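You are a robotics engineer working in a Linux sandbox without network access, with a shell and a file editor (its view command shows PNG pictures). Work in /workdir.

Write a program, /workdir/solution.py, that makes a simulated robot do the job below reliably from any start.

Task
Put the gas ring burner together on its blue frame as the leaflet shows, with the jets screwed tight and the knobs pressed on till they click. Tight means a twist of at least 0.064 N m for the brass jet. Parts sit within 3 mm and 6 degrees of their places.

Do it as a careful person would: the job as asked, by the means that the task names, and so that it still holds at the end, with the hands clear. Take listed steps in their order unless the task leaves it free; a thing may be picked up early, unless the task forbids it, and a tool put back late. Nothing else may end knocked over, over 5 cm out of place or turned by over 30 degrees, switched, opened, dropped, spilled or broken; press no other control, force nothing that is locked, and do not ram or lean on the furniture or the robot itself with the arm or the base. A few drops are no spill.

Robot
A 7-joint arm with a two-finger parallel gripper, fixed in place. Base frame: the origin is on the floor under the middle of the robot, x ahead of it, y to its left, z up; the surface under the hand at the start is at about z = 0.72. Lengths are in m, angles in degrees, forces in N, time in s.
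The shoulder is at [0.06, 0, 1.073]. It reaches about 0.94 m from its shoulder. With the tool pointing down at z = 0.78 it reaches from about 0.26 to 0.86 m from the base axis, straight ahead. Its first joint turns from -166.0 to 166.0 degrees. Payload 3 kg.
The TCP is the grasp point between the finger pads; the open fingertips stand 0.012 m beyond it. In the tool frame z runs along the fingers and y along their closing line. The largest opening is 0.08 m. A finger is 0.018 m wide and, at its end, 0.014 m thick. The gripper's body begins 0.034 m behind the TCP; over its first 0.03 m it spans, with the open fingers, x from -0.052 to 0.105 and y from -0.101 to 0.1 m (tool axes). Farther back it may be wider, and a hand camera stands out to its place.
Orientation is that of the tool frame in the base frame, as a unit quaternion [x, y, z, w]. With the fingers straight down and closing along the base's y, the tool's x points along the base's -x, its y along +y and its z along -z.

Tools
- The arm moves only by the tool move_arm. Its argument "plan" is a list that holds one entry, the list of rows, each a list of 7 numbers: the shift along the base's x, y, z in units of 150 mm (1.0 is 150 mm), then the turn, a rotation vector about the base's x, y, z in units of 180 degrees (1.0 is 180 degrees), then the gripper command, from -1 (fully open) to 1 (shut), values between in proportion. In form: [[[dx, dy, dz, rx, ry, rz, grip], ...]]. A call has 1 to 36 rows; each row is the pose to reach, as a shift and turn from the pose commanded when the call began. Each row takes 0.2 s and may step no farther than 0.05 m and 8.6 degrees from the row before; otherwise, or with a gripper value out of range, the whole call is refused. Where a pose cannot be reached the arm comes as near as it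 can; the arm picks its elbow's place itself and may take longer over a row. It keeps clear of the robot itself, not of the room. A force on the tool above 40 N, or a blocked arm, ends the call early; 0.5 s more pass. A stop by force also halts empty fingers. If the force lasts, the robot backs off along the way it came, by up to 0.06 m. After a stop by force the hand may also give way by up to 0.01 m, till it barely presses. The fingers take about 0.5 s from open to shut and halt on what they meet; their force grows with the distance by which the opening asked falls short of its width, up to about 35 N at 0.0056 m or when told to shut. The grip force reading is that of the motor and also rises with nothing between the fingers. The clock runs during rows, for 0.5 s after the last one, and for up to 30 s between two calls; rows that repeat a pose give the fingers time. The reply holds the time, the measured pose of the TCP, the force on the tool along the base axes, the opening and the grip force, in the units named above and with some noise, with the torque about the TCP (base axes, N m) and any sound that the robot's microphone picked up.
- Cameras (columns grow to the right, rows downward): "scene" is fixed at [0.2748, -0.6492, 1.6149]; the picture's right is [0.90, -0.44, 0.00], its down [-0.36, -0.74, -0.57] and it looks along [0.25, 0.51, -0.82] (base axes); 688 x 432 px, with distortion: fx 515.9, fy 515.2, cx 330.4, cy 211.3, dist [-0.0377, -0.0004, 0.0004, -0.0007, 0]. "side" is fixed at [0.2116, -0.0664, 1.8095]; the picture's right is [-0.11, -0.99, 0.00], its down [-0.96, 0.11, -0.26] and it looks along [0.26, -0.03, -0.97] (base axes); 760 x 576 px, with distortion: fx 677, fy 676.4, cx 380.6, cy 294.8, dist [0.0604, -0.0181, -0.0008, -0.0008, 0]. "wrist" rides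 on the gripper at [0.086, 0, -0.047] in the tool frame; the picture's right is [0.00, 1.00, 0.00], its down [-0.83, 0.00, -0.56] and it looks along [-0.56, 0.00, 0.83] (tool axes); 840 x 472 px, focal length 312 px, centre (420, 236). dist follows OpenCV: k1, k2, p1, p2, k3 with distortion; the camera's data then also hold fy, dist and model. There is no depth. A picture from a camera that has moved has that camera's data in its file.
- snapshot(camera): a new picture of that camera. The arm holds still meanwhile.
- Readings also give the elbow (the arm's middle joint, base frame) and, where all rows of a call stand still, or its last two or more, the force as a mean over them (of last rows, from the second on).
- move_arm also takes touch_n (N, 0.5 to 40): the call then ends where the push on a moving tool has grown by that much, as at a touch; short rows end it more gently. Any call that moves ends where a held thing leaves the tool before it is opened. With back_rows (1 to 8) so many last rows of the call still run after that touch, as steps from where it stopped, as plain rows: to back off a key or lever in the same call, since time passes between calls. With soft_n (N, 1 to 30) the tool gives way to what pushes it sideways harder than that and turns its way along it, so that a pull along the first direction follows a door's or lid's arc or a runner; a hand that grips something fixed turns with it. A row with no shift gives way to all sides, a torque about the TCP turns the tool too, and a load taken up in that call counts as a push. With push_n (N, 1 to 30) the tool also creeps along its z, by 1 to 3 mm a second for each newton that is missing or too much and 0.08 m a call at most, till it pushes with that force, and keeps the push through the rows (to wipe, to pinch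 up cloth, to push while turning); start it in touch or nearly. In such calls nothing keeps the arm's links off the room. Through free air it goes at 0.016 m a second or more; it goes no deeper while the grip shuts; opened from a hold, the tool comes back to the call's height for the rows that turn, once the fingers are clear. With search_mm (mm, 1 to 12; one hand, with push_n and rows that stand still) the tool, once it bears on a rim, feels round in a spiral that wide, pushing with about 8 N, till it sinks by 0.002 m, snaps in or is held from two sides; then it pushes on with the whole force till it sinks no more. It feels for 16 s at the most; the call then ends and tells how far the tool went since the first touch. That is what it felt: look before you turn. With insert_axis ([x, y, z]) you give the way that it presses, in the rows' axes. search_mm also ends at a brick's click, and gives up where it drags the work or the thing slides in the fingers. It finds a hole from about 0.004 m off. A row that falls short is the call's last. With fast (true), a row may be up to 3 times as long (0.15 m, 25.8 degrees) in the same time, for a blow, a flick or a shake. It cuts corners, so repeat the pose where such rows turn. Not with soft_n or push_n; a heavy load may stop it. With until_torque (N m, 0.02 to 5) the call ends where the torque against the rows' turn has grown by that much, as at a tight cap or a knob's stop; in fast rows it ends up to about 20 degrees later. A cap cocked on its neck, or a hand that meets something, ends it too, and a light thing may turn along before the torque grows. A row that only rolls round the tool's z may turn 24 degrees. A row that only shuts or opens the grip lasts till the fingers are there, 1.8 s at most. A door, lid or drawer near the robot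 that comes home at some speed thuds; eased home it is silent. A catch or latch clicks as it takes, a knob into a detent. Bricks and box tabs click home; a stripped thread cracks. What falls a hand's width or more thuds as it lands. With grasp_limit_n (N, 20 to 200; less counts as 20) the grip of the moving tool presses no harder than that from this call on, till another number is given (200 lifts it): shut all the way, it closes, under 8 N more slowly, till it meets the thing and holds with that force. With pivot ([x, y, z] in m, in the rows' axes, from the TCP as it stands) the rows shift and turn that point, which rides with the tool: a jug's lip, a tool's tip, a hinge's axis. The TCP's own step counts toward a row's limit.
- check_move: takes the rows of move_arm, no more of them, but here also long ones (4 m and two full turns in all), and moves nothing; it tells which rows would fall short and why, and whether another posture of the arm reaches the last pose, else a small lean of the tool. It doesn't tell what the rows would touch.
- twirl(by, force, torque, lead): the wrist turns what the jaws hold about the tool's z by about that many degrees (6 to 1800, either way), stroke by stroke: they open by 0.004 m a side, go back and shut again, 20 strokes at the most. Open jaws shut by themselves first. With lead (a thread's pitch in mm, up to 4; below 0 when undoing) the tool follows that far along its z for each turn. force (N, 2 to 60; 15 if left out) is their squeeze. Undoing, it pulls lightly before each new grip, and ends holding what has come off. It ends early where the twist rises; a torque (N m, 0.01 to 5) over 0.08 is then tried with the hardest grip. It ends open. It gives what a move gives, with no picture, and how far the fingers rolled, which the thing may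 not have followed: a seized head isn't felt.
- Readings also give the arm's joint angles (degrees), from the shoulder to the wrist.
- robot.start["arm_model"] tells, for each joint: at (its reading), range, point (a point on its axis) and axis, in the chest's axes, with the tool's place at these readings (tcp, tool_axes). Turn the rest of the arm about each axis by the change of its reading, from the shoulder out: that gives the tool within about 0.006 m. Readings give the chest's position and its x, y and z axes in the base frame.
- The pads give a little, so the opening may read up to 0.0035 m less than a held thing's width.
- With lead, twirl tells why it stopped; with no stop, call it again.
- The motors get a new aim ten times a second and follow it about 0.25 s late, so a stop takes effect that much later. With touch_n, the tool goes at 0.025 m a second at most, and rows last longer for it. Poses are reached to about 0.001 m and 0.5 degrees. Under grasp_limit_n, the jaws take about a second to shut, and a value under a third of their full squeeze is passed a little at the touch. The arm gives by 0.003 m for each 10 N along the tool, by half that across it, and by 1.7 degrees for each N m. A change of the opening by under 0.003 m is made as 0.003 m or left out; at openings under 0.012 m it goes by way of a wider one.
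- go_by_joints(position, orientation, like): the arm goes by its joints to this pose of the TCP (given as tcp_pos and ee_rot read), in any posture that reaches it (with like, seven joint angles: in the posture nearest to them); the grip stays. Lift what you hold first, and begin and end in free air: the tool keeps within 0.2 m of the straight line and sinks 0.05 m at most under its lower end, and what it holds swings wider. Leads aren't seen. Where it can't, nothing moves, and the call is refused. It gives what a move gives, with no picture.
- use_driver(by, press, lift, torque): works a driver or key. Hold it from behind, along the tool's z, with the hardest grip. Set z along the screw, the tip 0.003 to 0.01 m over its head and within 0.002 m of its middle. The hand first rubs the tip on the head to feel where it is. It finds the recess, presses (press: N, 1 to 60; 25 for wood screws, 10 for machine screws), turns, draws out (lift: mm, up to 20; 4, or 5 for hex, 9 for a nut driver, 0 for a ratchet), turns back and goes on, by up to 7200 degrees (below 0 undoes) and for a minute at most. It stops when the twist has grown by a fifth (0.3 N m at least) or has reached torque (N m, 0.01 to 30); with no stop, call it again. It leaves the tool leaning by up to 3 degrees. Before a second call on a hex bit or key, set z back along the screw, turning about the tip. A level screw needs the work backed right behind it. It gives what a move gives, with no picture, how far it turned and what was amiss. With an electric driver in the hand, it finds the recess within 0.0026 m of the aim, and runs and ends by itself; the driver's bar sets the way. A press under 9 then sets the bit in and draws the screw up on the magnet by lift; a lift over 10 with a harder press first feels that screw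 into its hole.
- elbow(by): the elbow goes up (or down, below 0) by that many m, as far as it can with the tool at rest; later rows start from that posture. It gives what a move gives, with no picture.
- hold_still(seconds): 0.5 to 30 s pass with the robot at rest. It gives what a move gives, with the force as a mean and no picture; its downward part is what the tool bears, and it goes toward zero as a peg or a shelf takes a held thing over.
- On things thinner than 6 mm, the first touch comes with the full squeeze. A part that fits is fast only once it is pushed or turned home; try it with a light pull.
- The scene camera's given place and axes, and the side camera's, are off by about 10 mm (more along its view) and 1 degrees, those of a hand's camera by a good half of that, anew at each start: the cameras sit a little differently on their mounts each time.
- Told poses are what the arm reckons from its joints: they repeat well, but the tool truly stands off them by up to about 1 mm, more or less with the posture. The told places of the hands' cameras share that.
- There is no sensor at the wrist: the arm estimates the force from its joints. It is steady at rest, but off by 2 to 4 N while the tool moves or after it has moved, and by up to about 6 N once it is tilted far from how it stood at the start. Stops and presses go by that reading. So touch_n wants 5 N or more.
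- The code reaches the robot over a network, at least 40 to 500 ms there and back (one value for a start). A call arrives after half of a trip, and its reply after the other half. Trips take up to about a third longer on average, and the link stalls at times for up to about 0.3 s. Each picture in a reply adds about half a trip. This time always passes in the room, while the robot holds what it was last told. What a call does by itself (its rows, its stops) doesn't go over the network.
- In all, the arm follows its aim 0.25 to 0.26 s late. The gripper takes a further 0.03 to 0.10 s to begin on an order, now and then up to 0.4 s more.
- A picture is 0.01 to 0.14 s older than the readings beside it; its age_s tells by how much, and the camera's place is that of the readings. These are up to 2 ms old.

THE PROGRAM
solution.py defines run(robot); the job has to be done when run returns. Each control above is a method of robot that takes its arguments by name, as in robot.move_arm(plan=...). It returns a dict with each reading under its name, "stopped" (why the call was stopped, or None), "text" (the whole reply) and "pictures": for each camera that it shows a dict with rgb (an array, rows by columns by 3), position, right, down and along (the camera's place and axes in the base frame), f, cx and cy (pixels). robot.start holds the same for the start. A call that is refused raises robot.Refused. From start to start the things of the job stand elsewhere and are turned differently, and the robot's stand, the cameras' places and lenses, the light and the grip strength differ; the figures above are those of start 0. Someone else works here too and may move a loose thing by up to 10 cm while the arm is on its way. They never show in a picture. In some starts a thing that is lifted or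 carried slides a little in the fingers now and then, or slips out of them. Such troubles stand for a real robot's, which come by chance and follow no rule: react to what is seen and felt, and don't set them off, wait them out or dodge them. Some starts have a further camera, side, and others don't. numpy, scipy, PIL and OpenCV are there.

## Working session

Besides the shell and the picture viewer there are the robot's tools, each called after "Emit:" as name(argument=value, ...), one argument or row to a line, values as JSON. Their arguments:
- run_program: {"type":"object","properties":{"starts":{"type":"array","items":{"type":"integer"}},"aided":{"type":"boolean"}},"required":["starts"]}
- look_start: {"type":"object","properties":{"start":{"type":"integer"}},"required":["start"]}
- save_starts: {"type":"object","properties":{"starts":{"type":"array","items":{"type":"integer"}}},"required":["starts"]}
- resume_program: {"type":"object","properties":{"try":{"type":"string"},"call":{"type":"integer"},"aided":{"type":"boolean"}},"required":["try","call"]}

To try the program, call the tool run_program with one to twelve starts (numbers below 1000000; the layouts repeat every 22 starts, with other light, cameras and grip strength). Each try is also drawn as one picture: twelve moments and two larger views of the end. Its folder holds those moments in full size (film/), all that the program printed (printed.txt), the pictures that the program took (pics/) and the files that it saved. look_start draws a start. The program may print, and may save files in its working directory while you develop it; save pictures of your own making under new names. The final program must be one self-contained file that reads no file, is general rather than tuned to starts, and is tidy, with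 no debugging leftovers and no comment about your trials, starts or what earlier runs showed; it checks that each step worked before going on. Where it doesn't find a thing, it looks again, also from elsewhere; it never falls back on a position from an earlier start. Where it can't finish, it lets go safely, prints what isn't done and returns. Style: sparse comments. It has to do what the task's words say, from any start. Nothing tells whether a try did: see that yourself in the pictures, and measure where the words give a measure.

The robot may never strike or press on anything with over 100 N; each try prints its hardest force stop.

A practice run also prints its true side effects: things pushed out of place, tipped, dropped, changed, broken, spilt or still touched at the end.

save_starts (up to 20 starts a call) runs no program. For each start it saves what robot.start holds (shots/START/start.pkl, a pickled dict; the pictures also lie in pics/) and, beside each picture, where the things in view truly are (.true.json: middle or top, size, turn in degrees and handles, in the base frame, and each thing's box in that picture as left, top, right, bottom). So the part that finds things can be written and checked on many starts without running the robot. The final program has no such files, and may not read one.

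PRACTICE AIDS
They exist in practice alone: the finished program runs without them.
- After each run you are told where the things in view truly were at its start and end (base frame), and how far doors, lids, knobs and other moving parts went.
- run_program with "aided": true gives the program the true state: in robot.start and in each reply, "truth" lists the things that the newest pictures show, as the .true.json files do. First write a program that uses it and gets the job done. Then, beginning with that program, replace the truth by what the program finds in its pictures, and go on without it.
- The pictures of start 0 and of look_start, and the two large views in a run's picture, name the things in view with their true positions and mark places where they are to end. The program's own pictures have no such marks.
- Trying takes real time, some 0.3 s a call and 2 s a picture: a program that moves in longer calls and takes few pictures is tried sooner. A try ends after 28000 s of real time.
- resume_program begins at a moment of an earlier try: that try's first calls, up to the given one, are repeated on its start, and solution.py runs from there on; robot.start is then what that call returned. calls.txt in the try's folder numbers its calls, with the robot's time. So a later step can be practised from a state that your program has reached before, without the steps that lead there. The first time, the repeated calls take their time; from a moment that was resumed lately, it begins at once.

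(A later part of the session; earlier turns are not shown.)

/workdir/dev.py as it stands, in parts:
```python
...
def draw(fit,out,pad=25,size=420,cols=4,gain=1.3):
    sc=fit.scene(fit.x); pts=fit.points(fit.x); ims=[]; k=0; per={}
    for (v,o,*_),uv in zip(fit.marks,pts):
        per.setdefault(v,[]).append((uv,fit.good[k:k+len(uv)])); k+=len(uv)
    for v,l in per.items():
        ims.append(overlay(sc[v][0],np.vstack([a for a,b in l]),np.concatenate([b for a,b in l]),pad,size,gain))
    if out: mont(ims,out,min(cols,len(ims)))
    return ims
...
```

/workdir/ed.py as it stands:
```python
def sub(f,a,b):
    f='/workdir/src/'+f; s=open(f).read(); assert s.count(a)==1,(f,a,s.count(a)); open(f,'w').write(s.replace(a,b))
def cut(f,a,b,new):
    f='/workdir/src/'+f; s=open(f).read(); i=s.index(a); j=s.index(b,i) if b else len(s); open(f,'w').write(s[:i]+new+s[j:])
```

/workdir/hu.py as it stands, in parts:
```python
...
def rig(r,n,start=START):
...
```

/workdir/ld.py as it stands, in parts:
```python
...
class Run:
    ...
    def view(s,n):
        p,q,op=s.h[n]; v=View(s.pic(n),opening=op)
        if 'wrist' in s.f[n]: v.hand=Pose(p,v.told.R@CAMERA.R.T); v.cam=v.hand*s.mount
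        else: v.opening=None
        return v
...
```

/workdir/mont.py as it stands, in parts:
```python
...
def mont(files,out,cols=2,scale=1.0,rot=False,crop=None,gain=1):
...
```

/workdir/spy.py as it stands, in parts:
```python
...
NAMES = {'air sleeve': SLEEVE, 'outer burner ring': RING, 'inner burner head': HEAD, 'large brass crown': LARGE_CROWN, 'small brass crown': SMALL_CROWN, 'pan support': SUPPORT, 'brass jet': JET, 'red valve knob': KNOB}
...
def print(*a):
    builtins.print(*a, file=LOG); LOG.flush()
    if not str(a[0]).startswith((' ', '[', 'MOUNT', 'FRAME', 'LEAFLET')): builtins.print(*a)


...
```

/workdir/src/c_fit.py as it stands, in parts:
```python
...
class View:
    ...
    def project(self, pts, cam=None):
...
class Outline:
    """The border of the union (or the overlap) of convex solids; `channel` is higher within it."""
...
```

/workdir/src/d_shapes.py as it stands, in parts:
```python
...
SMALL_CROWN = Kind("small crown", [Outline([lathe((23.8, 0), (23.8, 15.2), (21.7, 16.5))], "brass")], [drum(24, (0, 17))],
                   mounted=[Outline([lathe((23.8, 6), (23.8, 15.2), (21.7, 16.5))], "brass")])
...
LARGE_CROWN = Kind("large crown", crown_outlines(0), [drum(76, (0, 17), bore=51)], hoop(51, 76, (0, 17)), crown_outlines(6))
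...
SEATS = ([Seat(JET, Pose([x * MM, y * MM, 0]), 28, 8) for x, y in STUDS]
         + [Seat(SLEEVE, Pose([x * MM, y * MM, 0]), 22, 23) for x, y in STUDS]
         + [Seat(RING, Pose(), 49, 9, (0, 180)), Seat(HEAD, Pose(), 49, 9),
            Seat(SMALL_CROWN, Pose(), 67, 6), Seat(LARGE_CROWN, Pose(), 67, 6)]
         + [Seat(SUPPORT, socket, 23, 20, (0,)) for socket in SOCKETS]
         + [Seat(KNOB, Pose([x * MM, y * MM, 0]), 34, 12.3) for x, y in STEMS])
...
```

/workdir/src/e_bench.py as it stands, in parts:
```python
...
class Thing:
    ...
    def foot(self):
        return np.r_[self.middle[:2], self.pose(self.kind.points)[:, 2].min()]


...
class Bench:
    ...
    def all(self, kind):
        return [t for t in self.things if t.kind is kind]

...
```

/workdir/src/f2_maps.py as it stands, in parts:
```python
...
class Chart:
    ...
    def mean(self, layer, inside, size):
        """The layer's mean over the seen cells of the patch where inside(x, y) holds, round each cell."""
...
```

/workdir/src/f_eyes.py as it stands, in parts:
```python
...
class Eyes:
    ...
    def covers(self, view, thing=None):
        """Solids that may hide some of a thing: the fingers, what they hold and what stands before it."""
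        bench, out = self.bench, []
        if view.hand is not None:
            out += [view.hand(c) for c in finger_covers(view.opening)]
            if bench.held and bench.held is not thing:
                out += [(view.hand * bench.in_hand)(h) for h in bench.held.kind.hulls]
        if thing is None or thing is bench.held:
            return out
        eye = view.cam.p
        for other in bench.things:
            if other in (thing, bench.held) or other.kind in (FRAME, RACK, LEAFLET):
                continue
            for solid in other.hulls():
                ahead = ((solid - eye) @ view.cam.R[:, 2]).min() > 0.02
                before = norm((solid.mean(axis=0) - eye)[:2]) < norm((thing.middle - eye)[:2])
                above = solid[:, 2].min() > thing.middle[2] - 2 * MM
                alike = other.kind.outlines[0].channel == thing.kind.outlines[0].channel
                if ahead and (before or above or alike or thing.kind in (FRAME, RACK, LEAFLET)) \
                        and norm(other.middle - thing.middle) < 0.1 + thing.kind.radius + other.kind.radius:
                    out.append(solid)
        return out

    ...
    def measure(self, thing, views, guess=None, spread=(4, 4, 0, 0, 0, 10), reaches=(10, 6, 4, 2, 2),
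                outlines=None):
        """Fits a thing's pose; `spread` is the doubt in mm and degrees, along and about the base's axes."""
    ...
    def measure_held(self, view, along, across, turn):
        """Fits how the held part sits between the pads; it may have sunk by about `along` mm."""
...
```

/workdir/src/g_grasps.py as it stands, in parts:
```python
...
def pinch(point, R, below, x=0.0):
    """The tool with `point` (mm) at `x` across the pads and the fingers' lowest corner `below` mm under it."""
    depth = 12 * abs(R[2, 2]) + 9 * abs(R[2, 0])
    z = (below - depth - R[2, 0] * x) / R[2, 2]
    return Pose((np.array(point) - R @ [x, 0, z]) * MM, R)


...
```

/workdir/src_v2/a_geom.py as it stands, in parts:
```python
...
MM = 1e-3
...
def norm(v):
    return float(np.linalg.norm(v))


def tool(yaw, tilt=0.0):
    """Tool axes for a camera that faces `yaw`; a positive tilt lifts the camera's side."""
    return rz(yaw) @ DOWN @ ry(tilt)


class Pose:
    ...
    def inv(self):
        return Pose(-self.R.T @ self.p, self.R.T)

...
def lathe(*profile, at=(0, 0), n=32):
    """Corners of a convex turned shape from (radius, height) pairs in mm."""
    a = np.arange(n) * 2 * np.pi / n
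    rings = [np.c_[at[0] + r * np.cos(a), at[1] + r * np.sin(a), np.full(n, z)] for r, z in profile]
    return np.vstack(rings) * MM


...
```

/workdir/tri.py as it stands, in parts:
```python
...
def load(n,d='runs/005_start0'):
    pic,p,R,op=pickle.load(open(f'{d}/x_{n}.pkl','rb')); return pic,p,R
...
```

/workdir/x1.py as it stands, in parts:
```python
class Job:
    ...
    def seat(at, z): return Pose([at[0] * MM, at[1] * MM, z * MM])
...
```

```bash
cd /workdir; cat dev.py | head -60; cat > t1.py <<'E'
from hu import *
ims=[]
for run,n in (('018_start25',351),('018_start27',354),('018_start31',461),('018_start25',450),('018_start27',449),('018_start32',460)):
    r=Run(run); v=r.view(n); job=rig(r,n); c=job.bench.frame.pose([0,0,.075]); uv=v.project(c); R=int(.1*312/((c-v.cam.p)@v.cam.R[:,2]))
    im=cv2.getRectSubPix(cv2.imread(r.f[n]),(2*R,2*R),tuple(map(float,uv))); ims.append(cv2.resize(im,(420,420),interpolation=cv2.INTER_CUBIC))
mont(ims,'/workdir/v/m.png',3,1,gain=1.2)
E
python t1.py
```

```text
import sys,pickle,glob,json,os
import numpy as np, cv2
np.set_printoptions(precision=4,suppress=True,linewidth=220)
from mont import mont
def source(files):
    return ''.join(open(f).read() for f in files)
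def draw(fit,out,pad=25,size=420,cols=4,gain=1.3):
    sc=fit.scene(fit.x); pts=fit.points(fit.x); ims=[]; k=0; per={}
    for (v,o,*_),uv in zip(fit.marks,pts):
        per.setdefault(v,[]).append((uv,fit.good[k:k+len(uv)])); k+=len(uv)
    for v,l in per.items():
        ims.append(overlay(sc[v][0],np.vstack([a for a,b in l]),np.concatenate([b for a,b in l]),pad,size,gain))
    if out: mont(ims,out,min(cols,len(ims)))
    return ims
def overlay(view,uv,good=None,pad=25,size=420,gain=1.3):
    if good is None: good=np.ones(len(uv),bool)
    lo=np.maximum(uv.min(0)-pad,0).astype(int); hi=np.minimum(uv.max(0)+pad,view.size).astype(int)
    s=size/max(hi-lo); im=(np.clip(view.rgb[lo[1]:hi[1],lo[0]:hi[0],::-1],0,1)**(1/gain)*255).astype(np.uint8)
    im=np.ascontiguousarray(cv2.resize(im,None,fx=s,fy=s,interpolation=cv2.INTER_CUBIC))
    for p,g in zip(uv,good):
        q=((p-lo+.5)*s-.5); cv2.circle(im,(int(q[0]*8),int(q[1]*8)),8,(0,255,0) if g else (0,0,255),-1,cv2.LINE_AA,3)
    return im
```

View /workdir/v/m.png

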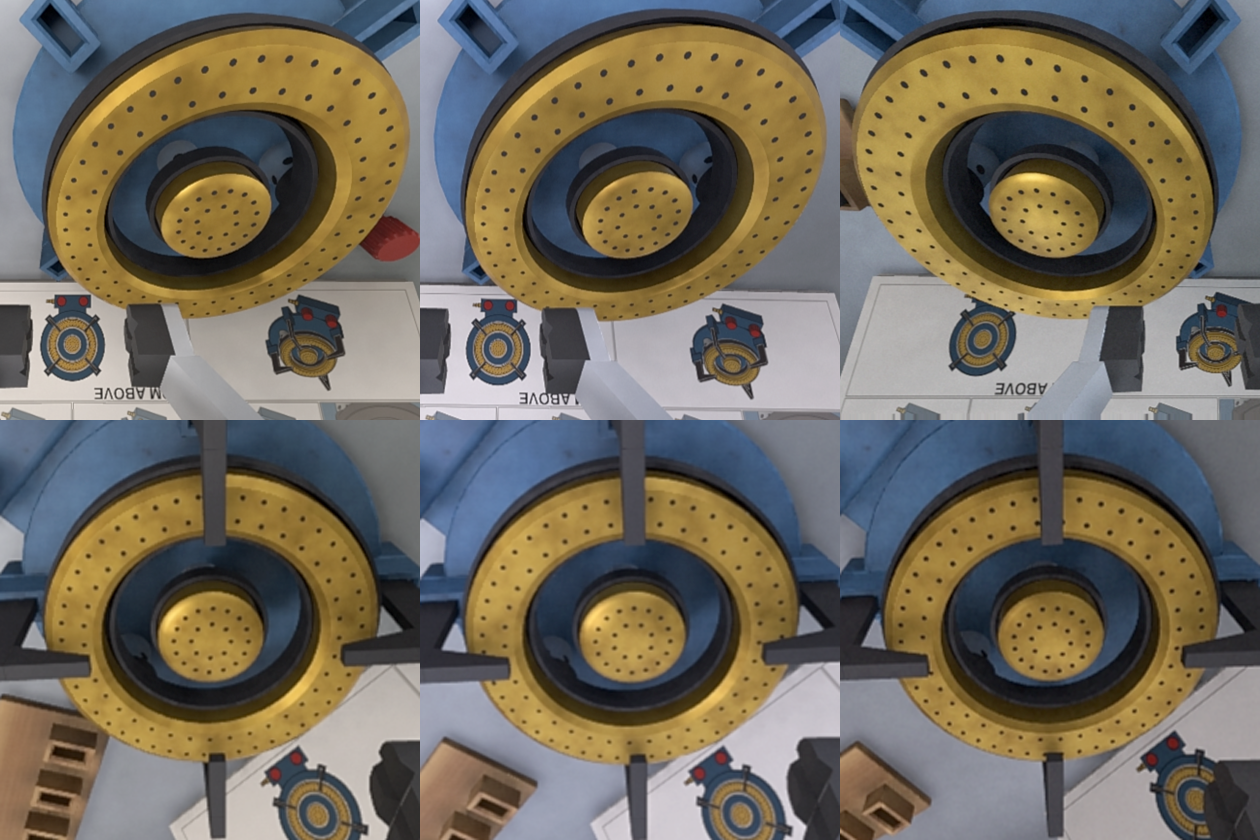

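```bash
cd /workdir; for s in 24 25 31 32; do echo "== $s"; grep -B7 "sits badly" runs/018_start$s/log.txt | grep -vE "frame|^--|placed|^\[" | cut -c1-190 | head -14; done
```

```text
== 24
  inspect small crown [0.5 0.  0. ] share 0.97 n 144 err 0.33 pic 267 TRUE [ 0.5 -0.5 -0.3] tilt 0/0
  close [0.1 0.2 0. ] 0.94 179 sight 7.9 pic 269 TRUE [ 0.2 -0.7 -0.3] tilt 0/0
  shut 46.7 of 47.6 tilt 0 roll 0 grip 43.7 off [-0.1 -0.5 -0. ]
  held [-0.9 -0.1 -0.2] 0.46/0.47 [-0.1 -1.1 -0.2] 0.81/0.48 [-0.1 -1.  -0.4] 0.81/0.45 pic 274 TRUE [0.8 0.4 0.3] tilt 0/0
Trying again: the small crown sits badly in the fingers
  held [0.3 0.  0.2] 0.56/0.17 [-0.4  0.9  1.2] 1.00/0.38 [-0.4  0.9  1.3] 1.00/0.37 pic 276 TRUE [ 1.1  0.3 -0.7] tilt 0/0
  inspect small crown [-0.3  0.   0. ] share 0.97 n 145 err 0.32 pic 281 TRUE [ 0.7 -0.2  0.7] tilt 0/0
  close [0.1 0.  0. ] 1.00 190 sight 7.9 pic 283 TRUE [ 0.6 -0.2  0.7] tilt 0/0
  shut 46.7 of 47.6 tilt 0 roll 0 grip 43.8 off [ 0.  -0.5 -0. ]
  held [-0.9 -0.1 -0.4] 0.66/0.57 [ 0.1 -1.2  0.4] 0.79/0.57 [ 0.3 -1.5  0.8] 0.78/0.56 pic 288 TRUE [ 0.4 -0.2 -0.1] tilt 0/0
Trying again: the small crown sits badly in the fingers
  inspect small crown [-0.5  0.2  0. ] share 0.97 n 144 err 0.35 pic 299 TRUE [ 0.6 -0.   0.7] tilt 0/0
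  close [ 0.4 -0.1  0. ] 0.99 188 sight 7.9 pic 301 TRUE [0.2 0.3 0.7] tilt 0/0
  shut 46.7 of 47.6 tilt 0 roll 0 grip 44.5 off [0.2 0.2 0.1]
== 25
  inspect small crown [-0.1  0.3  0. ] share 1.00 n 156 err 0.28 pic 311 TRUE [-1.2 -0.8 -0.2] tilt 0/0
  close [0.1 0.  0. ] 0.99 198 sight 8.3 pic 313 TRUE [-1.2 -0.7 -0.2] tilt 0/0
  shut 46.8 of 47.6 tilt 0 roll 0 grip 31.5 off [ 0.   0.7 -0.2]
  held [-0.1 -0.  -0.2] 0.58/0.54 [ 0.2 -0.4 -1. ] 0.66/0.45 [ 1.9 -2.1  1.4] 0.79/0.42 pic 318 TRUE [-1.5 -0.1  0.5] tilt 0/0
Trying again: the small crown sits badly in the fingers
== 31
  inspect small crown [ 0.2 -0.2  0. ] share 0.98 n 160 err 0.31 pic 403 TRUE [-0.1 -0.7 -0.4] tilt 0/0
  close [-0.   0.2  0. ] 0.99 212 sight 8.8 pic 405 TRUE [-0.2 -0.8 -0.4] tilt 0/0
  shut 46.7 of 47.6 tilt 0 roll 0 grip 35.5 off [ 0.3  0.7 -0. ]
  held [-0.2 -0.1 -0.5] 0.72/0.54 [-0.4 -0.8  1.3] 0.85/0.44 [-0.5 -0.7  1.4] 0.86/0.43 pic 410 TRUE [-0.7 -0.7  0.7] tilt 0/0
Trying again: the small crown sits badly in the fingers
  held [ 0.3  0.  -0.2] 0.97/0.37 [ 0.3  0.1 -0.4] 0.98/0.37 [ 0.3  0.1 -0.3] 0.98/0.37 pic 412 TRUE [-0.4 -0.2 -0.2] tilt 1/1
  inspect small crown [-0.   0.2  0. ] share 0.98 n 160 err 0.38 pic 417 TRUE [-0.1 -1.2  0.6] tilt 0/0
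  close [-0.1 -0.2  0. ] 1.00 213 sight 8.8 pic 419 TRUE [ 0.  -1.1  0.6] tilt 0/0
  shut 46.7 of 47.6 tilt 0 roll 0 grip 35.6 off [ 0.9  0.8 -0.3]
  held [-0.9 -0.1 -0.1] 0.72/0.46 [-0.5 -0.8  1.2] 0.84/0.40 [-0.5 -0.8  1.3] 0.85/0.41 pic 424 TRUE [-0.3 -1.1  0.5] tilt 0/0
Trying again: the small crown sits badly in the fingers
== 32
  inspect small crown [ 0.3 -0.   0. ] share 0.97 n 155 err 0.44 pic 285 TRUE [-1.4 -0.6 -0.9] tilt 0/0
  close [ 0.3 -0.1  0. ] 1.00 209 sight 8.7 pic 287 TRUE [-1.7 -0.4 -0.9] tilt 0/0
  shut 46.5 of 47.6 tilt 0 roll 0 grip 38.2 off [-0.2  0.8  0. ]
  held [-0.5 -0.2 -0.8] 0.73/0.49 [-0.6 -0.9  1.2] 0.90/0.43 [-0.9 -0.7  0.9] 0.87/0.32 pic 292 TRUE [-1.5 -0.5  0.1] tilt 1/0
Trying again: the small crown sits badly in the fingers
```

```bash
cd /workdir; grep -v "^   tw" runs/018_start23/log.txt | tail -42 | cut -c1-220
```

```text
  placed jet [-0.2 -0.2  2.4] 1.00 65 pic 102 TRUE [0.4 0.1 4.5] tilt 0/0
  stroke 60 from -65
  frame [ 0.06 -0.16  0.07] 0.94/0.48 563 [ 0.05 -0.15  0.07] 0.94/0.48 561 
  placed jet [0.  0.  0.4] 1.00 63 pic 156 TRUE [-0.3  0.4  0.5] tilt 0/0
[545 s, call 156] jet
  inspect jet [-0.2  0.8  0. ] share 1.00 n 58 err 0.30 pic 160 TRUE [-0.5  0.4  0.3] tilt 90/90
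  ~161 ['out of reach, approached as far as the arm can: row 13 (row 13: joint 2, 7 at its end (1 is at the shoulder); short by 0.003 m and 4.0 degrees)']
  ~162 ['out of reach, approached as far as the arm can: row 1 (row 1: joint 2, 7 at its end (1 is at the shoulder); short by 0.003 m and 5.0 degrees)']
  ~164 ['out of reach, approached as far as the arm can: row 1 (row 1: joint 2, 7 at its end (1 is at the shoulder); short by 0.004 m and 6.0 degrees)']
Trying again: the arm fell short
[577 s, call 164] jet
Trying again: no free way
  ~165 ['out of reach, approached as far as the arm can: row 1 (row 1: joint 2, 7 at its end (1 is at the shoulder); short by 0.003 m and 4.0 degrees)']
  ~166 ['out of reach, approached as far as the arm can: row 1 (row 1: joint 2, 7 at its end (1 is at the shoulder); short by 0.003 m and 5.0 degrees)']
  ~168 ['out of reach, approached as far as the arm can: row 1 (row 1: joint 2, 7 at its end (1 is at the shoulder); short by 0.004 m and 6.0 degrees)']
  ~169 ['out of reach, approached as far as the arm can: row 1 (row 1: joint 2, 7 at its end (1 is at the shoulder); short by 0.004 m and 6.0 degrees)']
Trying again: the arm fell short
  ~170 ['out of reach, approached as far as the arm can: row 1 (row 1: joint 2, 7 at its end (1 is at the shoulder); short by 0.002 m and 4.0 degrees)']
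  ~171 ['out of reach, approached as far as the arm can: row 1 (row 1: joint 2, 7 at its end (1 is at the shoulder); short by 0.003 m and 5.0 degrees)']
  ~173 ['out of reach, approached as far as the arm can: row 1 (row 1: joint 2, 7 at its end (1 is at the shoulder); short by 0.004 m and 6.0 degrees)']
  ~174 ['out of reach, approached as far as the arm can: row 1 (row 1: joint 2, 7 at its end (1 is at the shoulder); short by 0.004 m and 6.0 degrees)']
Trying again: the arm fell short
  ~175 ['out of reach, approached as far as the arm can: row 1 (row 1: joint 2, 7 at its end (1 is at the shoulder); short by 0.005 m and 5.0 degrees)']
  ~176 ['out of reach, approached as far as the arm can: row 1 (row 1: joint 2, 7 at its end (1 is at the shoulder); short by 0.003 m and 5.0 degrees)']
  ~178 ['out of reach, approached as far as the arm can: row 1 (row 1: joint 2, 7 at its end (1 is at the shoulder); short by 0.004 m and 6.0 degrees)']
  ~179 ['out of reach, approached as far as the arm can: row 1 (row 1: joint 2, 7 at its end (1 is at the shoulder); short by 0.004 m and 6.0 degrees)']
Trying again: the arm fell short
  ~180 ['out of reach, approached as far as the arm can: row 1 (row 1: joint 7 at its end (1 is at the shoulder); short by 0.004 m and 5.0 degrees)']
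  ~181 ['out of reach, approached as far as the arm can: row 1 (row 1: joint 2, 7 at its end (1 is at the shoulder); short by 0.002 m and 5.0 degrees)']
  ~183 ['out of reach, approached as far as the arm can: row 1 (row 1: joint 2, 7 at its end (1 is at the shoulder); short by 0.004 m and 6.0 degrees)']
  ~184 ['out of reach, approached as far as the arm can: row 1 (row 1: joint 2, 7 at its end (1 is at the shoulder); short by 0.004 m and 6.0 degrees)']
Trying again: the arm fell short
  ~185 ['out of reach, approached as far as the arm can: row 1 (row 1: joint 7 at its end (1 is at the shoulder); short by 0.004 m and 5.0 degrees)']
  ~186 ['out of reach, approached as far as the arm can: row 1 (row 1: joint 7 at its end (1 is at the shoulder); short by 0.004 m and 5.0 degrees)']
  ~188 ['out of reach, approached as far as the arm can: row 1 (row 1: joint 7 at its end (1 is at the shoulder); short by 0.006 m and 6.0 degrees)']
  ~189 ['out of reach, approached as far as the arm can: row 1 (row 1: joint 7 at its end (1 is at the shoulder); short by 0.006 m and 6.0 degrees)']
Trying again: the arm fell short
  ~190 ['out of reach, approached as far as the arm can: row 1 (row 1: joint 2, 7 at its end (1 is at the shoulder); short by 0.002 m and 5.0 degrees)']
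  ~191 ['out of reach, approached as far as the arm can: row 1 (row 1: joint 2, 7 at its end (1 is at the shoulder); short by 0.002 m and 5.0 degrees)']
  ~193 ['out of reach, approached as far as the arm can: row 1 (row 1: joint 7 at its end (1 is at the shoulder); short by 0.005 m and 6.0 degrees)']
  ~194 ['out of reach, approached as far as the arm can: row 1 (row 1: joint 7 at its end (1 is at the shoulder); short by 0.005 m and 6.0 degrees)']
Not finished, as the arm fell short. Still to do: jet, air sleeve, air sleeve, air sleeve, outer ring, inner head, small crown, large crown, pan support, pan support, pan support, pan support, knob, knob
```

```bash
cd /workdir; grep -A1 -E "^#(15[6-9]|16[0-4]) " runs/018_start23/texts.txt | cut -c1-420; python - <<'E'
from hu import *
st=pickle.load(open('shots/23/start.pkl','rb')); print(st['arm_model']['range'])
E
```

```text
#156 snapshot {'camera': 'wrist'}
   taken
#157 move_arm {'plan': 36}
   clock: 557.4 | tcp_pos: [0.5802, -0.1772, 0.8613] | ee_rot: [0.7, 0.665, 0.19, -0.178] | ft_force: [0.5, 0.2, 1.2] | moment: [-0.1, -0.1, 0.29] | opening: 0.0313 | grip_force: 0.1 | joint angles: [-12.9, 25.7, -13.8, 116.7, 40.3, 58.7, 39.1]
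#158 move_arm {'plan': 26}
   clock: 563.2 | tcp_pos: [0.5396, -0.2661, 0.8242] | ee_rot: [-0.493, 0.83, -0.133, -0.226] | ft_force: [-0.1, -1.5, 1.5] | moment: [0.1, -0.07, 0.16] | opening: 0.0313 | grip_force: 0.1 | joint angles: [-11.0, 27.3, -12.0, 122.5, -38.8, 41.8, -51.5]
#159 move_arm {'plan': 20}
   clock: 567.8 | tcp_pos: [0.5034, -0.3238, 0.7982] | ee_rot: [0.96, -0.103, 0.261, 0.029] | ft_force: [-0.1, 1.6, 1.8] | mean force: [-0.07, 2.03, 1.68] | moment: [0.11, 0.0, -0.16] | opening: 0.0313 | grip_force: 0.1 | joint angles: [-69.4, 39.3, 26.0, 111.6, -160.9, -8.4, -58.2]
#160 snapshot {'camera': 'wrist'}
   taken
#161 move_arm {'plan': 34}
   clock: 574.4 | tcp_pos: [0.5131, -0.3244, 0.8571] | ee_rot: [0.947, 0.271, 0.169, -0.045] | ft_force: [0.2, 0.3, 1.7] | moment: [0.03, -0.1, 0.08] | opening: 0.0313 | grip_force: 0.0 | joint angles: [-119.3, 98.7, 87.1, 123.7, -89.8, 74.5, -208.6] | out of reach, approached as far as the arm can: row 13 (row 13: joint 2, 7 at its end (1 is at the shoulder); short by 0.003 m and 4.0 degrees)
#162 move_arm {'plan': 9}
   clock: 575.2 | tcp_pos: [0.514, -0.3223, 0.8571] | ee_rot: [0.946, 0.275, 0.168, -0.045] | ft_force: [-0.5, -1.3, 1.2] | moment: [0.11, -0.09, 0.19] | opening: 0.0313 | grip_force: 0.1 | joint angles: [-119.2, 98.6, 87.1, 123.8, -89.5, 74.5, -208.8] | out of reach, approached as far as the arm can: row 1 (row 1: joint 2, 7 at its end (1 is at the shoulder); short by 0.003 m and 5.0 degrees)
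#163 elbow {'by': 0.3}
   clock: 576.1 | tcp_pos: [0.514, -0.3225, 0.8572] | ee_rot: [0.946, 0.275, 0.168, -0.045] | ft_force: [-1.5, -1.4, 1.0] | moment: [0.12, -0.23, 0.03] | opening: 0.0313 | grip_force: 0.0 | joint angles: [-119.1, 96.9, 86.5, 123.8, -88.5, 73.1, -208.9] | out of reach, approached as far as the arm can: row 1
#164 move_arm {'plan': 24}
   clock: 576.9 | tcp_pos: [0.5145, -0.3216, 0.8573] | ee_rot: [0.946, 0.276, 0.165, -0.043] | ft_force: [-1.2, -1.4, 0.9] | moment: [0.04, -0.21, 0.04] | opening: 0.0313 | grip_force: 0.1 | joint angles: [-118.9, 98.6, 87.2, 123.8, -90.0, 74.9, -208.5] | out of reach, approached as far as the arm can: row 1 (row 1: joint 2, 7 at its end (1 is at the shoulder); short by 0.004 m and 6.0 degrees)
[[-164.0, 164.0], [-99.0, 99.0], [-164.0, 164.0], [6.0, 174.0], [-164.0, 164.0], [-33.0, 179.0], [-209.0, 119.0]]
```

```bash
cd /workdir; cat > t2.py <<'E'
import re,glob,numpy as np
for d in sorted(glob.glob('runs/01[3-8]_start*')):
    try: q=np.array([eval(m) for m in re.findall(r'joint angles: (\[[^\]]*\])',open(d+'/texts.txt').read())])
    except Exception: continue
    if len(q): print(d[5:],'q3 %.0f q5 %.0f q6min %.0f q2max %.0f'%(abs(q[:,2]).max(),abs(q[:,4]).max(),q[:,5].min(),q[:,1].max()),'n(q6<20)',(q[:,5]<20).sum())
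E
python t2.py
cat > t1.py <<'E'
from hu import *
import ld
ims=[]
for run,n,kind in (('018_start27',354,LARGE_CROWN),('018_start27',449,LARGE_CROWN),('018_start26',302,SMALL_CROWN),('018_start30',380,SMALL_CROWN)):
    r=Run(run); v=r.view(n); job=rig(r,n); b=job.bench
    t=b.all(kind)[0]; t.seat=[s for s in SEATS if s.kind is kind][0]; t.pose=b.frame.pose*t.seat.pose
    f=job.eyes.measure(t,[v],None,(.7,.7,1.5,0,0,0),(7,4,3,2),kind.mounted); print(f.x,f.share)
    ims+=draw(f,None,size=440)
for run,n in (('018_start25',318),('018_start24',274)):
    r=Run(run); v=r.view(n); job=rig(r,n); b=job.bench
    b.held=b.all(SMALL_CROWN)[0]; b.in_hand=pinch((0,0,12),tool(0),4.5).inv()
    f=job.eyes.measure_held(v,4,3,6); print(f.x,f.share); ims+=draw(f,None,size=440)
mont(ims,'/workdir/v/m.png',3,1)
E
python t1.py
```

```text
013_start15 q3 65 q5 139 q6min -27 q2max 68 n(q6<20) 125
014_start15 q3 59 q5 38 q6min 10 q2max 78 n(q6<20) 5
015_start15 q3 51 q5 36 q6min 21 q2max 65 n(q6<20) 0
016_start0 q3 164 q5 138 q6min -31 q2max 71 n(q6<20) 105
017_start1 q3 107 q5 161 q6min -26 q2max 67 n(q6<20) 111
017_start3 q3 64 q5 103 q6min -28 q2max 79 n(q6<20) 118
018_start22 q3 62 q5 43 q6min -17 q2max 75 n(q6<20) 73
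018_start23 q3 94 q5 161 q6min -26 q2max 99 n(q6<20) 19
018_start24 q3 55 q5 56 q6min -1 q2max 73 n(q6<20) 40
018_start25 q3 45 q5 55 q6min -28 q2max 79 n(q6<20) 49
018_start26 q3 52 q5 65 q6min -28 q2max 82 n(q6<20) 69
018_start27 q3 51 q5 46 q6min -29 q2max 72 n(q6<20) 76
018_start28 q3 60 q5 94 q6min -27 q2max 80 n(q6<20) 53
018_start29 q3 46 q5 62 q6min -6 q2max 86 n(q6<20) 50
018_start30 q3 37 q5 71 q6min -32 q2max 72 n(q6<20) 57
018_start31 q3 53 q5 87 q6min -5 q2max 88 n(q6<20) 81
018_start32 q3 54 q5 132 q6min -27 q2max 78 n(q6<20) 82
[-0.0002  0.0008 -0.0019  0.      0.      0.    ] 0.5045045045045045
[ 0.0003 -0.0002  0.0017  0.      0.      0.    ] 0.5323383084577115
[-0.0018 -0.0002  0.0067  0.      0.      0.    ] 0.9333333333333333
[ 0.0002  0.0003 -0.0005  0.      0.      0.    ] 0.7734375
[ 0.0009  0.0001 -0.0004  0.0866 -1.3822  0.0174] 0.6243093922651933
[-0.0003 -0.0001 -0.0012 -0.1569 -0.1752 -0.005 ] 0.8235294117647058
```

View /workdir/v/m.png

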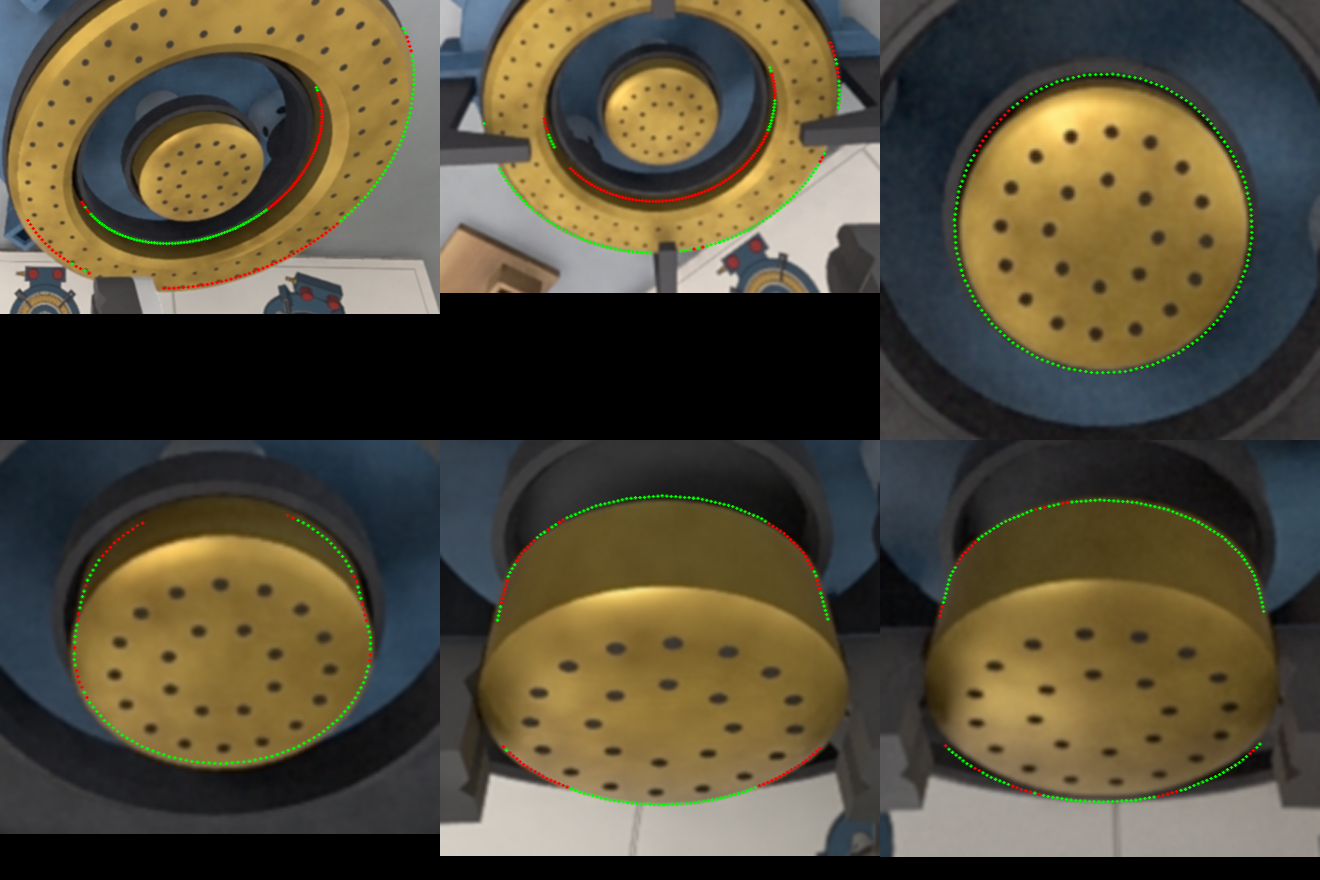

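```bash
cd /workdir; python - <<'E'
from ed import *
sub('f_eyes.py','''                before = norm((solid.mean(axis=0) - eye)[:2]) < norm((thing.middle - eye)[:2])
''','''                before = norm((solid.mean(axis=0) - eye)[:2]) < norm((thing.middle - eye)[:2]) - 3 * MM \\
                    and solid[:, 2].max() > thing.foot[2] + 7 * MM
''')
E
cat > t3.py <<'E'
from hu import *
import re,glob
res={}
for d in sorted(glob.glob('runs/018_start*')):
    r=Run(d[5:]); L=open(d+'/log.txt').read()
    for kind in (SMALL_CROWN,LARGE_CROWN):
        for n in [int(x) for x in re.findall(r'placed %s .* pic (\d+)'%kind.name,L)][:4]:
            job=rig(r,n); b=job.bench; v=r.view(n)
            if not b.all(kind): b.things.append(Thing(kind,Pose()))
            t=b.all(kind)[0]; t.seat=[s for s in SEATS if s.kind is kind][0]; t.pose=b.frame.pose*t.seat.pose
            for ch in ('brass','warm','any'):
              for low in (6,13):
                o=[Outline([lathe((23.8,low),(23.8,15.2),(21.7,16.5))] if kind is SMALL_CROWN else [lathe((76.2,low),(76.2,13.3),(73,17),n=64)],ch)]
                f=job.eyes.measure(t,[v],None,(.7,.7,1.5,0,0,0),(7,4,3,2),o)
                res.setdefault((kind.name,ch,low),[]).append([f.share,norm(f.x[:2])/MM,f.x[2]/MM,f.count])
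for k,a in res.items():
    a=np.array(a); print(k,len(a),'share',np.percentile(a[:,0],[0,10,50]).round(2),'xy',np.percentile(a[:,1],[50,100]).round(1),'z',np.percentile(a[:,2],[0,10,50,90,100]).round(1),'n',a[:,3].min())
E
OMP_NUM_THREADS=1 python t3.py
```

```text
('small crown', 'brass', 6) 32 share [0.58 0.66 0.72] xy [0.7 2.4] z [-1.2 -0.   0.8  1.3  6.7] n 56.0
('small crown', 'brass', 13) 32 share [0.51 0.56 0.64] xy [0.4 1.4] z [-0.4 -0.1  0.8  1.4  5.5] n 47.0
('small crown', 'warm', 6) 32 share [0.58 0.69 0.75] xy [0.5 2.4] z [0.  0.3 1.1 1.8 2.3] n 63.0
('small crown', 'warm', 13) 32 share [0.79 0.94 1.  ] xy [0.4 2.4] z [-1.1 -0.   0.5  0.9  2. ] n 82.0
('small crown', 'any', 6) 32 share [0.68 0.71 0.79] xy [0.6 2.2] z [-0.   0.2  1.1  1.8  2.2] n 62.0
('small crown', 'any', 13) 32 share [0.81 0.98 1.  ] xy [0.3 2.4] z [-1.  -0.2  0.5  0.9  1.7] n 82.0
('large crown', 'brass', 6) 36 share [0.67 0.77 0.87] xy [1.9 3.2] z [-0.9  0.4  1.7  2.7  3. ] n 151.0
('large crown', 'brass', 13) 36 share [0.63 0.69 0.81] xy [1.3 2.9] z [-0.8 -0.1  1.6  2.9  3.2] n 131.0
('large crown', 'warm', 6) 36 share [0.57 0.76 0.86] xy [1.1 2.1] z [-0.4 -0.2  0.1  0.5  0.8] n 127.0
('large crown', 'warm', 13) 36 share [0.73 0.77 1.  ] xy [0.9 2. ] z [-0.9 -0.5  0.   0.3  0.8] n 164.0
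('large crown', 'any', 6) 36 share [0.45 0.75 0.85] xy [1. 2.] z [-0.8 -0.3  0.1  0.7  0.9] n 86.0
('large crown', 'any', 13) 36 share [0.74 0.76 0.97] xy [0.9 2. ] z [-0.8 -0.5  0.1  0.5  0.8] n 166.0
```

```bash
cd /workdir; cat > t4.py <<'E'
from hu import *
import re,glob
res={}
for d in sorted(glob.glob('runs/018_start*')):
    r=Run(d[5:]); L=open(d+'/log.txt').read()
    for kind in (SMALL_CROWN,LARGE_CROWN):
        for tilt,n in re.findall(r'shut (?:%s).* tilt (-?\d+) roll.*\n  held .* pic (\d+)'%('4[67].\d of 47.6' if kind is SMALL_CROWN else '2[345].\d of 25.0'),L)[:3]:
            n=int(n); job=rig(r,n); b=job.bench; v=r.view(n)
            T=[t for t in job.arm.robot.truth if NAMES.get(t['name']) is kind]
            if not T or not b.all(kind): continue
            b.held=b.all(kind)[0]; c=np.array(T[0]['centre'])
            if kind is SMALL_CROWN: b.in_hand=pinch((0,0,12),tool(0,int(tilt)),4.5).inv()
            else:
                b.in_hand=min([pinch((0,63.7,11),tool(y,int(tilt)),3.4).inv() for y in (0,180)],key=lambda h:norm((v.hand*h).p-c))
                if norm((v.hand*b.in_hand).p-c)>.02: continue
            for ch in ('brass','warm','any'):
                kind.outlines[0].channel=ch
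                if kind is LARGE_CROWN: kind.outlines[1].channel={'brass':'no brass','warm':'cool','any':'any'}[ch]
                f=job.eyes.measure_held(v,4,.4,1)
                res.setdefault((kind.name,ch),[]).append([f.share,f.x[0]/MM,f.x[2]/MM,f.x[4]])
for k,a in res.items():
    a=np.array(a); print(k,len(a),'share',np.percentile(a[:,0],[0,10,50]).round(2),*[np.percentile(a[:,i],[0,10,50,90,100]).round(1) for i in (1,2,3)])
E
OMP_NUM_THREADS=1 python t4.py 2>&1 | grep -v Warn
```

```text
  for tilt,n in re.findall(r'shut (?:%s).* tilt (-?\d+) roll.*\n  held .* pic (\d+)'%('4[67].\d of 47.6' if kind is SMALL_CROWN else '2[345].\d of 25.0'),L)[:3]:
  for tilt,n in re.findall(r'shut (?:%s).* tilt (-?\d+) roll.*\n  held .* pic (\d+)'%('4[67].\d of 47.6' if kind is SMALL_CROWN else '2[345].\d of 25.0'),L)[:3]:
('small crown', 'brass') 17 share [0.59 0.67 0.81] [-0.4 -0.3  0.   0.2  0.8] [-1.4 -1.3 -0.6  0.1  0.8] [-1.3 -0.5  0.6  1.2  1.3]
('small crown', 'warm') 17 share [0.9  0.92 0.97] [-0.3 -0.   0.3  0.9  1. ] [-1.1 -1.  -0.7 -0.3 -0.2] [-0.1  0.5  1.   1.3  1.5]
('small crown', 'any') 17 share [0.86 0.9  0.96] [-0.4 -0.   0.4  1.   1. ] [-1.2 -1.1 -0.8 -0.4 -0.3] [0.1 0.5 0.9 1.1 1.2]
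```

```bash
cd /workdir; grep -vE "^   tw|  frame|sits badly" runs/018_start24/log.txt | awk '/call 380/{f=1} f' | head -60 | cut -c1-200
```

```text
[986 s, call 380] pan support
  ~381 ['stops so far: 1, the hardest at 40 N']
  inspect pan support [ 0.1 -0.1  0. ] share 0.86 n 76 err 0.41 pic 382 TRUE [ 0.6  0.  -0. ] tilt 0/0 yaw -1
  ~383 ['stops so far: 1, the hardest at 40 N']
  close [ 0.1 -0.1  0. ] 0.75 114 sight 7.0 pic 384 TRUE [ 0.6  0.1 -0. ] tilt 0/0 yaw -1
  ~385 ['stops so far: 1, the hardest at 40 N']
  ~386 ['stops so far: 1, the hardest at 40 N']
  shut 8.1 of 8.0 tilt 0 roll 0 grip 44.6 off [-0.5  0.3  0.1]
  ~387 ['stops so far: 1, the hardest at 40 N']
  ~388 ['stops so far: 1, the hardest at 40 N']
  held [ 0.  0. -0.] 0.89/0.40 [-0.1  0.1 -0.1] 0.89/0.37 [-1.9  1.  -1.5] 0.91/0.44 pic 389 TRUE [ 0.6 -0.1  0.5] tilt 0/0 yaw -0
  ~390 ['stops so far: 1, the hardest at 40 N']
  ~391 ['stops so far: 1, the hardest at 40 N']
  down 0.1 True [1.  0.2 2. ]
  ~392 ['stops so far: 1, the hardest at 40 N']
  ~393 ['stops so far: 1, the hardest at 40 N']
  placed pan support [ 0.1 -0.3  0.3] 0.84 58 pic 394 TRUE [ 1.7 -1.1 -0. ] tilt 0/0 yaw -0
[1006 s, call 394] pan support
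  ~395 ['stops so far: 1, the hardest at 40 N']
  inspect pan support [ 0.6 -0.   0. ] share 0.94 n 82 err 0.38 pic 396 TRUE [ 0.5 -0.3 -0. ] tilt 0/0 yaw -1
  ~397 ['stops so far: 1, the hardest at 40 N']
  close [0.1 0.1 0. ] 0.75 114 sight 7.0 pic 398 TRUE [ 0.4 -0.4 -0. ] tilt 0/0 yaw -1
  ~399 ['stops so far: 1, the hardest at 40 N']
  ~400 ['stops so far: 1, the hardest at 40 N']
  shut 8.1 of 8.0 tilt 0 roll 0 grip 44.1 off [ 0.  -0.1  0.1]
  ~401 ['stops so far: 1, the hardest at 40 N']
  ~402 ['stops so far: 1, the hardest at 40 N']
  held [-0.1 -0.   0. ] 0.86/0.30 [ 0.1 -0.3  0.2] 0.86/0.29 [ 0.4 -0.4  0.3] 0.87/0.28 pic 403 TRUE [ 1.   0.1 -0.2] tilt 0/0 yaw -0
  ~404 ['stops so far: 1, the hardest at 40 N']
  ~405 ['stops so far: 1, the hardest at 40 N']
  down 0.0 False [-1.1  1.5  3.2]
  ~406 ['stops so far: 1, the hardest at 40 N']
  ~407 ['stops so far: 1, the hardest at 40 N']
  placed pan support [-0.  -0.2  0.4] 0.87 60 pic 408 TRUE [ 1.5  0.5 -0. ] tilt 0/0 yaw -0
[1028 s, call 408] pan support
  ~409 ['stops so far: 1, the hardest at 40 N']
  inspect pan support [ 0.8 -0.2  0. ] share 0.97 n 84 err 0.42 pic 410 TRUE [ 0.5 -0.6 -0. ] tilt 0/0 yaw -1
  ~411 ['stops so far: 1, the hardest at 40 N']
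  close [-0.2 -0.2  0. ] 0.75 109 sight 7.0 pic 412 TRUE [ 0.7 -0.5 -0. ] tilt 0/0 yaw -0
  ~413 ['stops so far: 1, the hardest at 40 N']
  ~414 ['stops so far: 1, the hardest at 40 N']
  shut 8.1 of 8.0 tilt 0 roll 0 grip 44.1 off [ 0.1  0.1 -0.1]
  ~415 ['stops so far: 1, the hardest at 40 N']
  ~416 ['stops so far: 1, the hardest at 40 N']
  held [0.4 0.  0. ] 0.86/0.30 [ 0.3  0.1 -0. ] 0.87/0.32 [ 0.9 -0.2  0.4] 0.86/0.26 pic 417 TRUE [-0.3 -0.4  0.2] tilt 0/0 yaw -0
  ~418 ['stops so far: 1, the hardest at 40 N']
  ~419 ['stops so far: 1, the hardest at 40 N']
  down 0.2 True [-0.2  0.7  1.4]
  ~420 ['stops so far: 1, the hardest at 40 N']
  ~421 ['stops so far: 1, the hardest at 40 N']
  placed pan support [ 0.6  0.2 -0.6] 0.84 47 pic 422 TRUE [-1.6 -1.1 -0. ] tilt 0/0 yaw -0
[1053 s, call 422] pan support
  ~423 ['stops so far: 1, the hardest at 40 N']
  inspect pan support [-0.1 -0.6  0. ] share 0.74 n 66 err 0.37 pic 424 TRUE [ 0.9 -0.8 -0. ] tilt 0/0 yaw -1
  ~425 ['stops so far: 1, the hardest at 40 N']
  close [ 0.3 -0.1  0. ] 0.76 133 sight 7.2 pic 426 TRUE [ 0.7 -0.8 -0. ] tilt 0/0 yaw -0
  ~427 ['stops so far: 1, the hardest at 40 N']
  ~428 ['stops so far: 1, the hardest at 40 N']
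  shut 8.1 of 8.0 tilt -10 roll 0 grip 44.0 off [-0.2 -0.2  0.2]
  ~429 ['stops so far: 1, the hardest at 40 N']
```

```bash
cd /workdir; grep -vE "^   tw|  frame" runs/018_start22/log.txt | awk '/outer ring/{f=1} f' | head -48 | cut -c1-200; grep -h -A1 "of 25.0" runs/018*/log.txt | grep held | tail -3 | cut -c1-200
```

```text
  found outer ring [0.579 0.082 0.72 ] 90 share 0.98 n 1068 err 0.32 True
  found large crown [0.623 0.315 0.72 ] 0 share 0.99 n 589 err 0.43 True
  found rack [ 0.677 -0.45   0.72 ] -2 share 0.87 n 477 err 0.48 True
  found support [ 0.677 -0.427  0.728] -3 share 0.71 n 141 err 0.30 True
  found support [ 0.676 -0.471  0.728] -3 share 0.75 n 177 err 0.36 True
  found support [ 0.674 -0.515  0.728] -3 share 0.77 n 186 err 0.36 True
  found support [ 0.679 -0.383  0.728] -2 share 0.79 n 69 err 0.40 True
  found inner head [0.789 0.17  0.72 ] 0 share 1.00 n 189 err 0.22 True
  found small crown [0.713 0.121 0.72 ] 0 share 0.97 n 262 err 0.51 True
  found knob [0.456 0.145 0.72 ] 0 share 1.00 n 51 err 0.42 True
  found knob [0.335 0.251 0.72 ] 0 share 0.89 n 75 err 0.43 True
  found air sleeve [ 0.409 -0.386  0.72 ] 0 share 0.99 n 206 err 0.37 True
  found air sleeve [ 0.398 -0.26   0.72 ] 0 share 0.93 n 358 err 0.40 True
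  found air sleeve [ 0.399 -0.197  0.72 ] 0 share 0.94 n 569 err 0.44 True
  found jet [ 0.441 -0.222  0.727] 120 share 1.00 n 156 err 0.42 True
  found jet [ 0.498 -0.326  0.727] 122 share 1.00 n 146 err 0.37 True
  found jet [ 0.549 -0.478  0.727] -34 share 1.00 n 129 err 0.38 True
[32 s, call 18] jet
  inspect jet [1.  0.1 0. ] share 1.00 n 62 err 0.43 pic 20 TRUE [-0.8  0.1  0.4] tilt 90/90
  close [-0.   0.3  0. ] 0.91 71 sight 9.2 pic 22 TRUE [-0.9 -0.3  0.4] tilt 90/90
  shut 14.7 of 15.2 tilt 0 roll 0 grip 44.2 off [-0.2  0.1  0.1]
  held [ 0. -0. -0.] 0.60/0.34 [ 0.5 -0.6 -0.1] 0.92/0.68 [ 1.9 -1.5 -1. ] 1.00/0.13 pic 27 TRUE [-0.2 -0.   0.1] tilt 90/90
  inspect jet [0.2 1.1 0. ] share 1.00 n 62 err 0.40 pic 32 TRUE [ 0.2 -0.2  0.4] tilt 90/90
  close [ 0.3 -0.2  0. ] 0.94 74 sight 9.2 pic 34 TRUE [0.  0.1 0.4] tilt 90/90
  shut 14.5 of 15.2 tilt 0 roll 0 grip 44.5 off [ 0.2 -0.1  0.2]
  held [-0.5 -0.  -0.1] 0.57/0.36 [ 0.6 -1.1 -0.2] 1.00/0.56 [ 1.7 -1.7 -1.9] 1.00/0.13 pic 39 TRUE [-0.7  0.1  0.1] tilt 90/90
  inspect jet [ 1.2 -1.1  0. ] share 1.00 n 60 err 0.23 pic 44 TRUE [-0.3  0.4  0.4] tilt 90/90
  close [0.1 0.2 0. ] 1.00 84 sight 8.3 pic 46 TRUE [-0.3  0.1  0.4] tilt 90/90
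  shut 14.5 of 15.2 tilt 45 roll 0 grip 44.0 off [-0.3 -0.1  0.2]
  held [0.1 0.1 0.1] 0.77/0.56 [-0.1  0.3 -0.4] 0.89/0.52 [-0.7  0.6 -0.9] 0.94/0.51 pic 51 TRUE [-0.4  0.8 -0.5] tilt 21/21
  inspect jet [-1.2  1.5  0. ] share 1.00 n 56 err 0.42 pic 56 TRUE [ 0.3 -0.1 -0.4] tilt 0/0
  close [ 0.1 -0.   0. ] 1.00 85 sight 9.6 pic 58 TRUE [ 0.2 -0.1 -0.4] tilt 0/0
  shut 13.2 of 13.5 tilt 0 roll 0 grip 44.1 off [-0.2 -0.1  0.8]
  held [1.  0.1 0. ] 1.00/0.47 [0.2 0.7 0.3] 0.98/0.34 [ 0.8  0.4 -1. ] 1.00/0.29 pic 63 TRUE [ 0.1  0.5 -0.8] tilt 0/0
  down 8.3 True [-1.9  1.1  0.7]
  ~66 ['the tool went since the first touch: [-0.0013, -0.0004, 0.0]']
  search #66 F [-3.1, 0.5, 1.1] op 0.0132 ['mean force: [-2.36, 0.53, 8.42]', 'the tool went since the first touch: [-0.0013, -0.0004, 0.0]', 'stopped in row 3: it sank and bears again, or is held fro
  felt 5.1 [-2.  -0.4  5.1]
  placed jet [-0.7  0.   2.9] 0.99 71 pic 69 TRUE [-0.1  0.5  4.6] tilt 0/0
  stroke 120 from 55
  placed jet [-0.1 -0.2  0.8] 1.00 68 pic 97 TRUE [0.4 0.2 0.6] tilt 0/0
[293 s, call 97] jet
  inspect jet [ 0.4 -1.4  0. ] share 1.00 n 64 err 0.30 pic 99 TRUE [-0.3  0.3  0.4] tilt 90/90
  close [-0.1 -0.1  0. ] 1.00 84 sight 8.3 pic 101 TRUE [-0.4  0.3  0.4] tilt 90/90
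  shut 14.5 of 15.2 tilt 45 roll 0 grip 44.2 off [ 0.6 -0.4 -0.7]
  held [-0.3 -0.1 -0.2] 0.69/0.56 [ 0.2 -0.6  0.5] 0.84/0.53 [ 1.6 -0.8  0.2] 0.83/0.40 pic 106 TRUE [-0.   0.2 -0.1] tilt 21/21
  inspect jet [-0.9  0.9  0. ] share 1.00 n 57 err 0.31 pic 111 TRUE [ 0.5  0.5 -0.4] tilt 0/0
  close [ 0.5 -0.   0. ] 1.00 83 sight 9.5 pic 113 TRUE [ 0.   0.3 -0.4] tilt 0/0
  held [-0.3 -0.  -0.1] 0.90/0.41 [-0.2 -0.1 -0.1] 0.90/0.41 [-1.4  0.1  2.7] 0.71/0.50 pic 229 TRUE [-0.1 -0.5 -1.2] tilt 1/0
  held [-0.7 -0.2  0.1] 0.93/0.47 [-0.3 -0.4  0.1] 0.95/0.44 [-1.4 -0.3  2.7] 0.76/0.52 pic 243 TRUE [-0.8  0.2 -0.6] tilt 1/0
  held [-0.1  0.   0.1] 0.59/0.57 [-0.2 -0.1 -0.2] 0.61/0.41 [-1.2 -0.1  0.1] 0.67/0.39 pic 320 TRUE [-0.1 -0.8 -1.3] tilt 0/0
```

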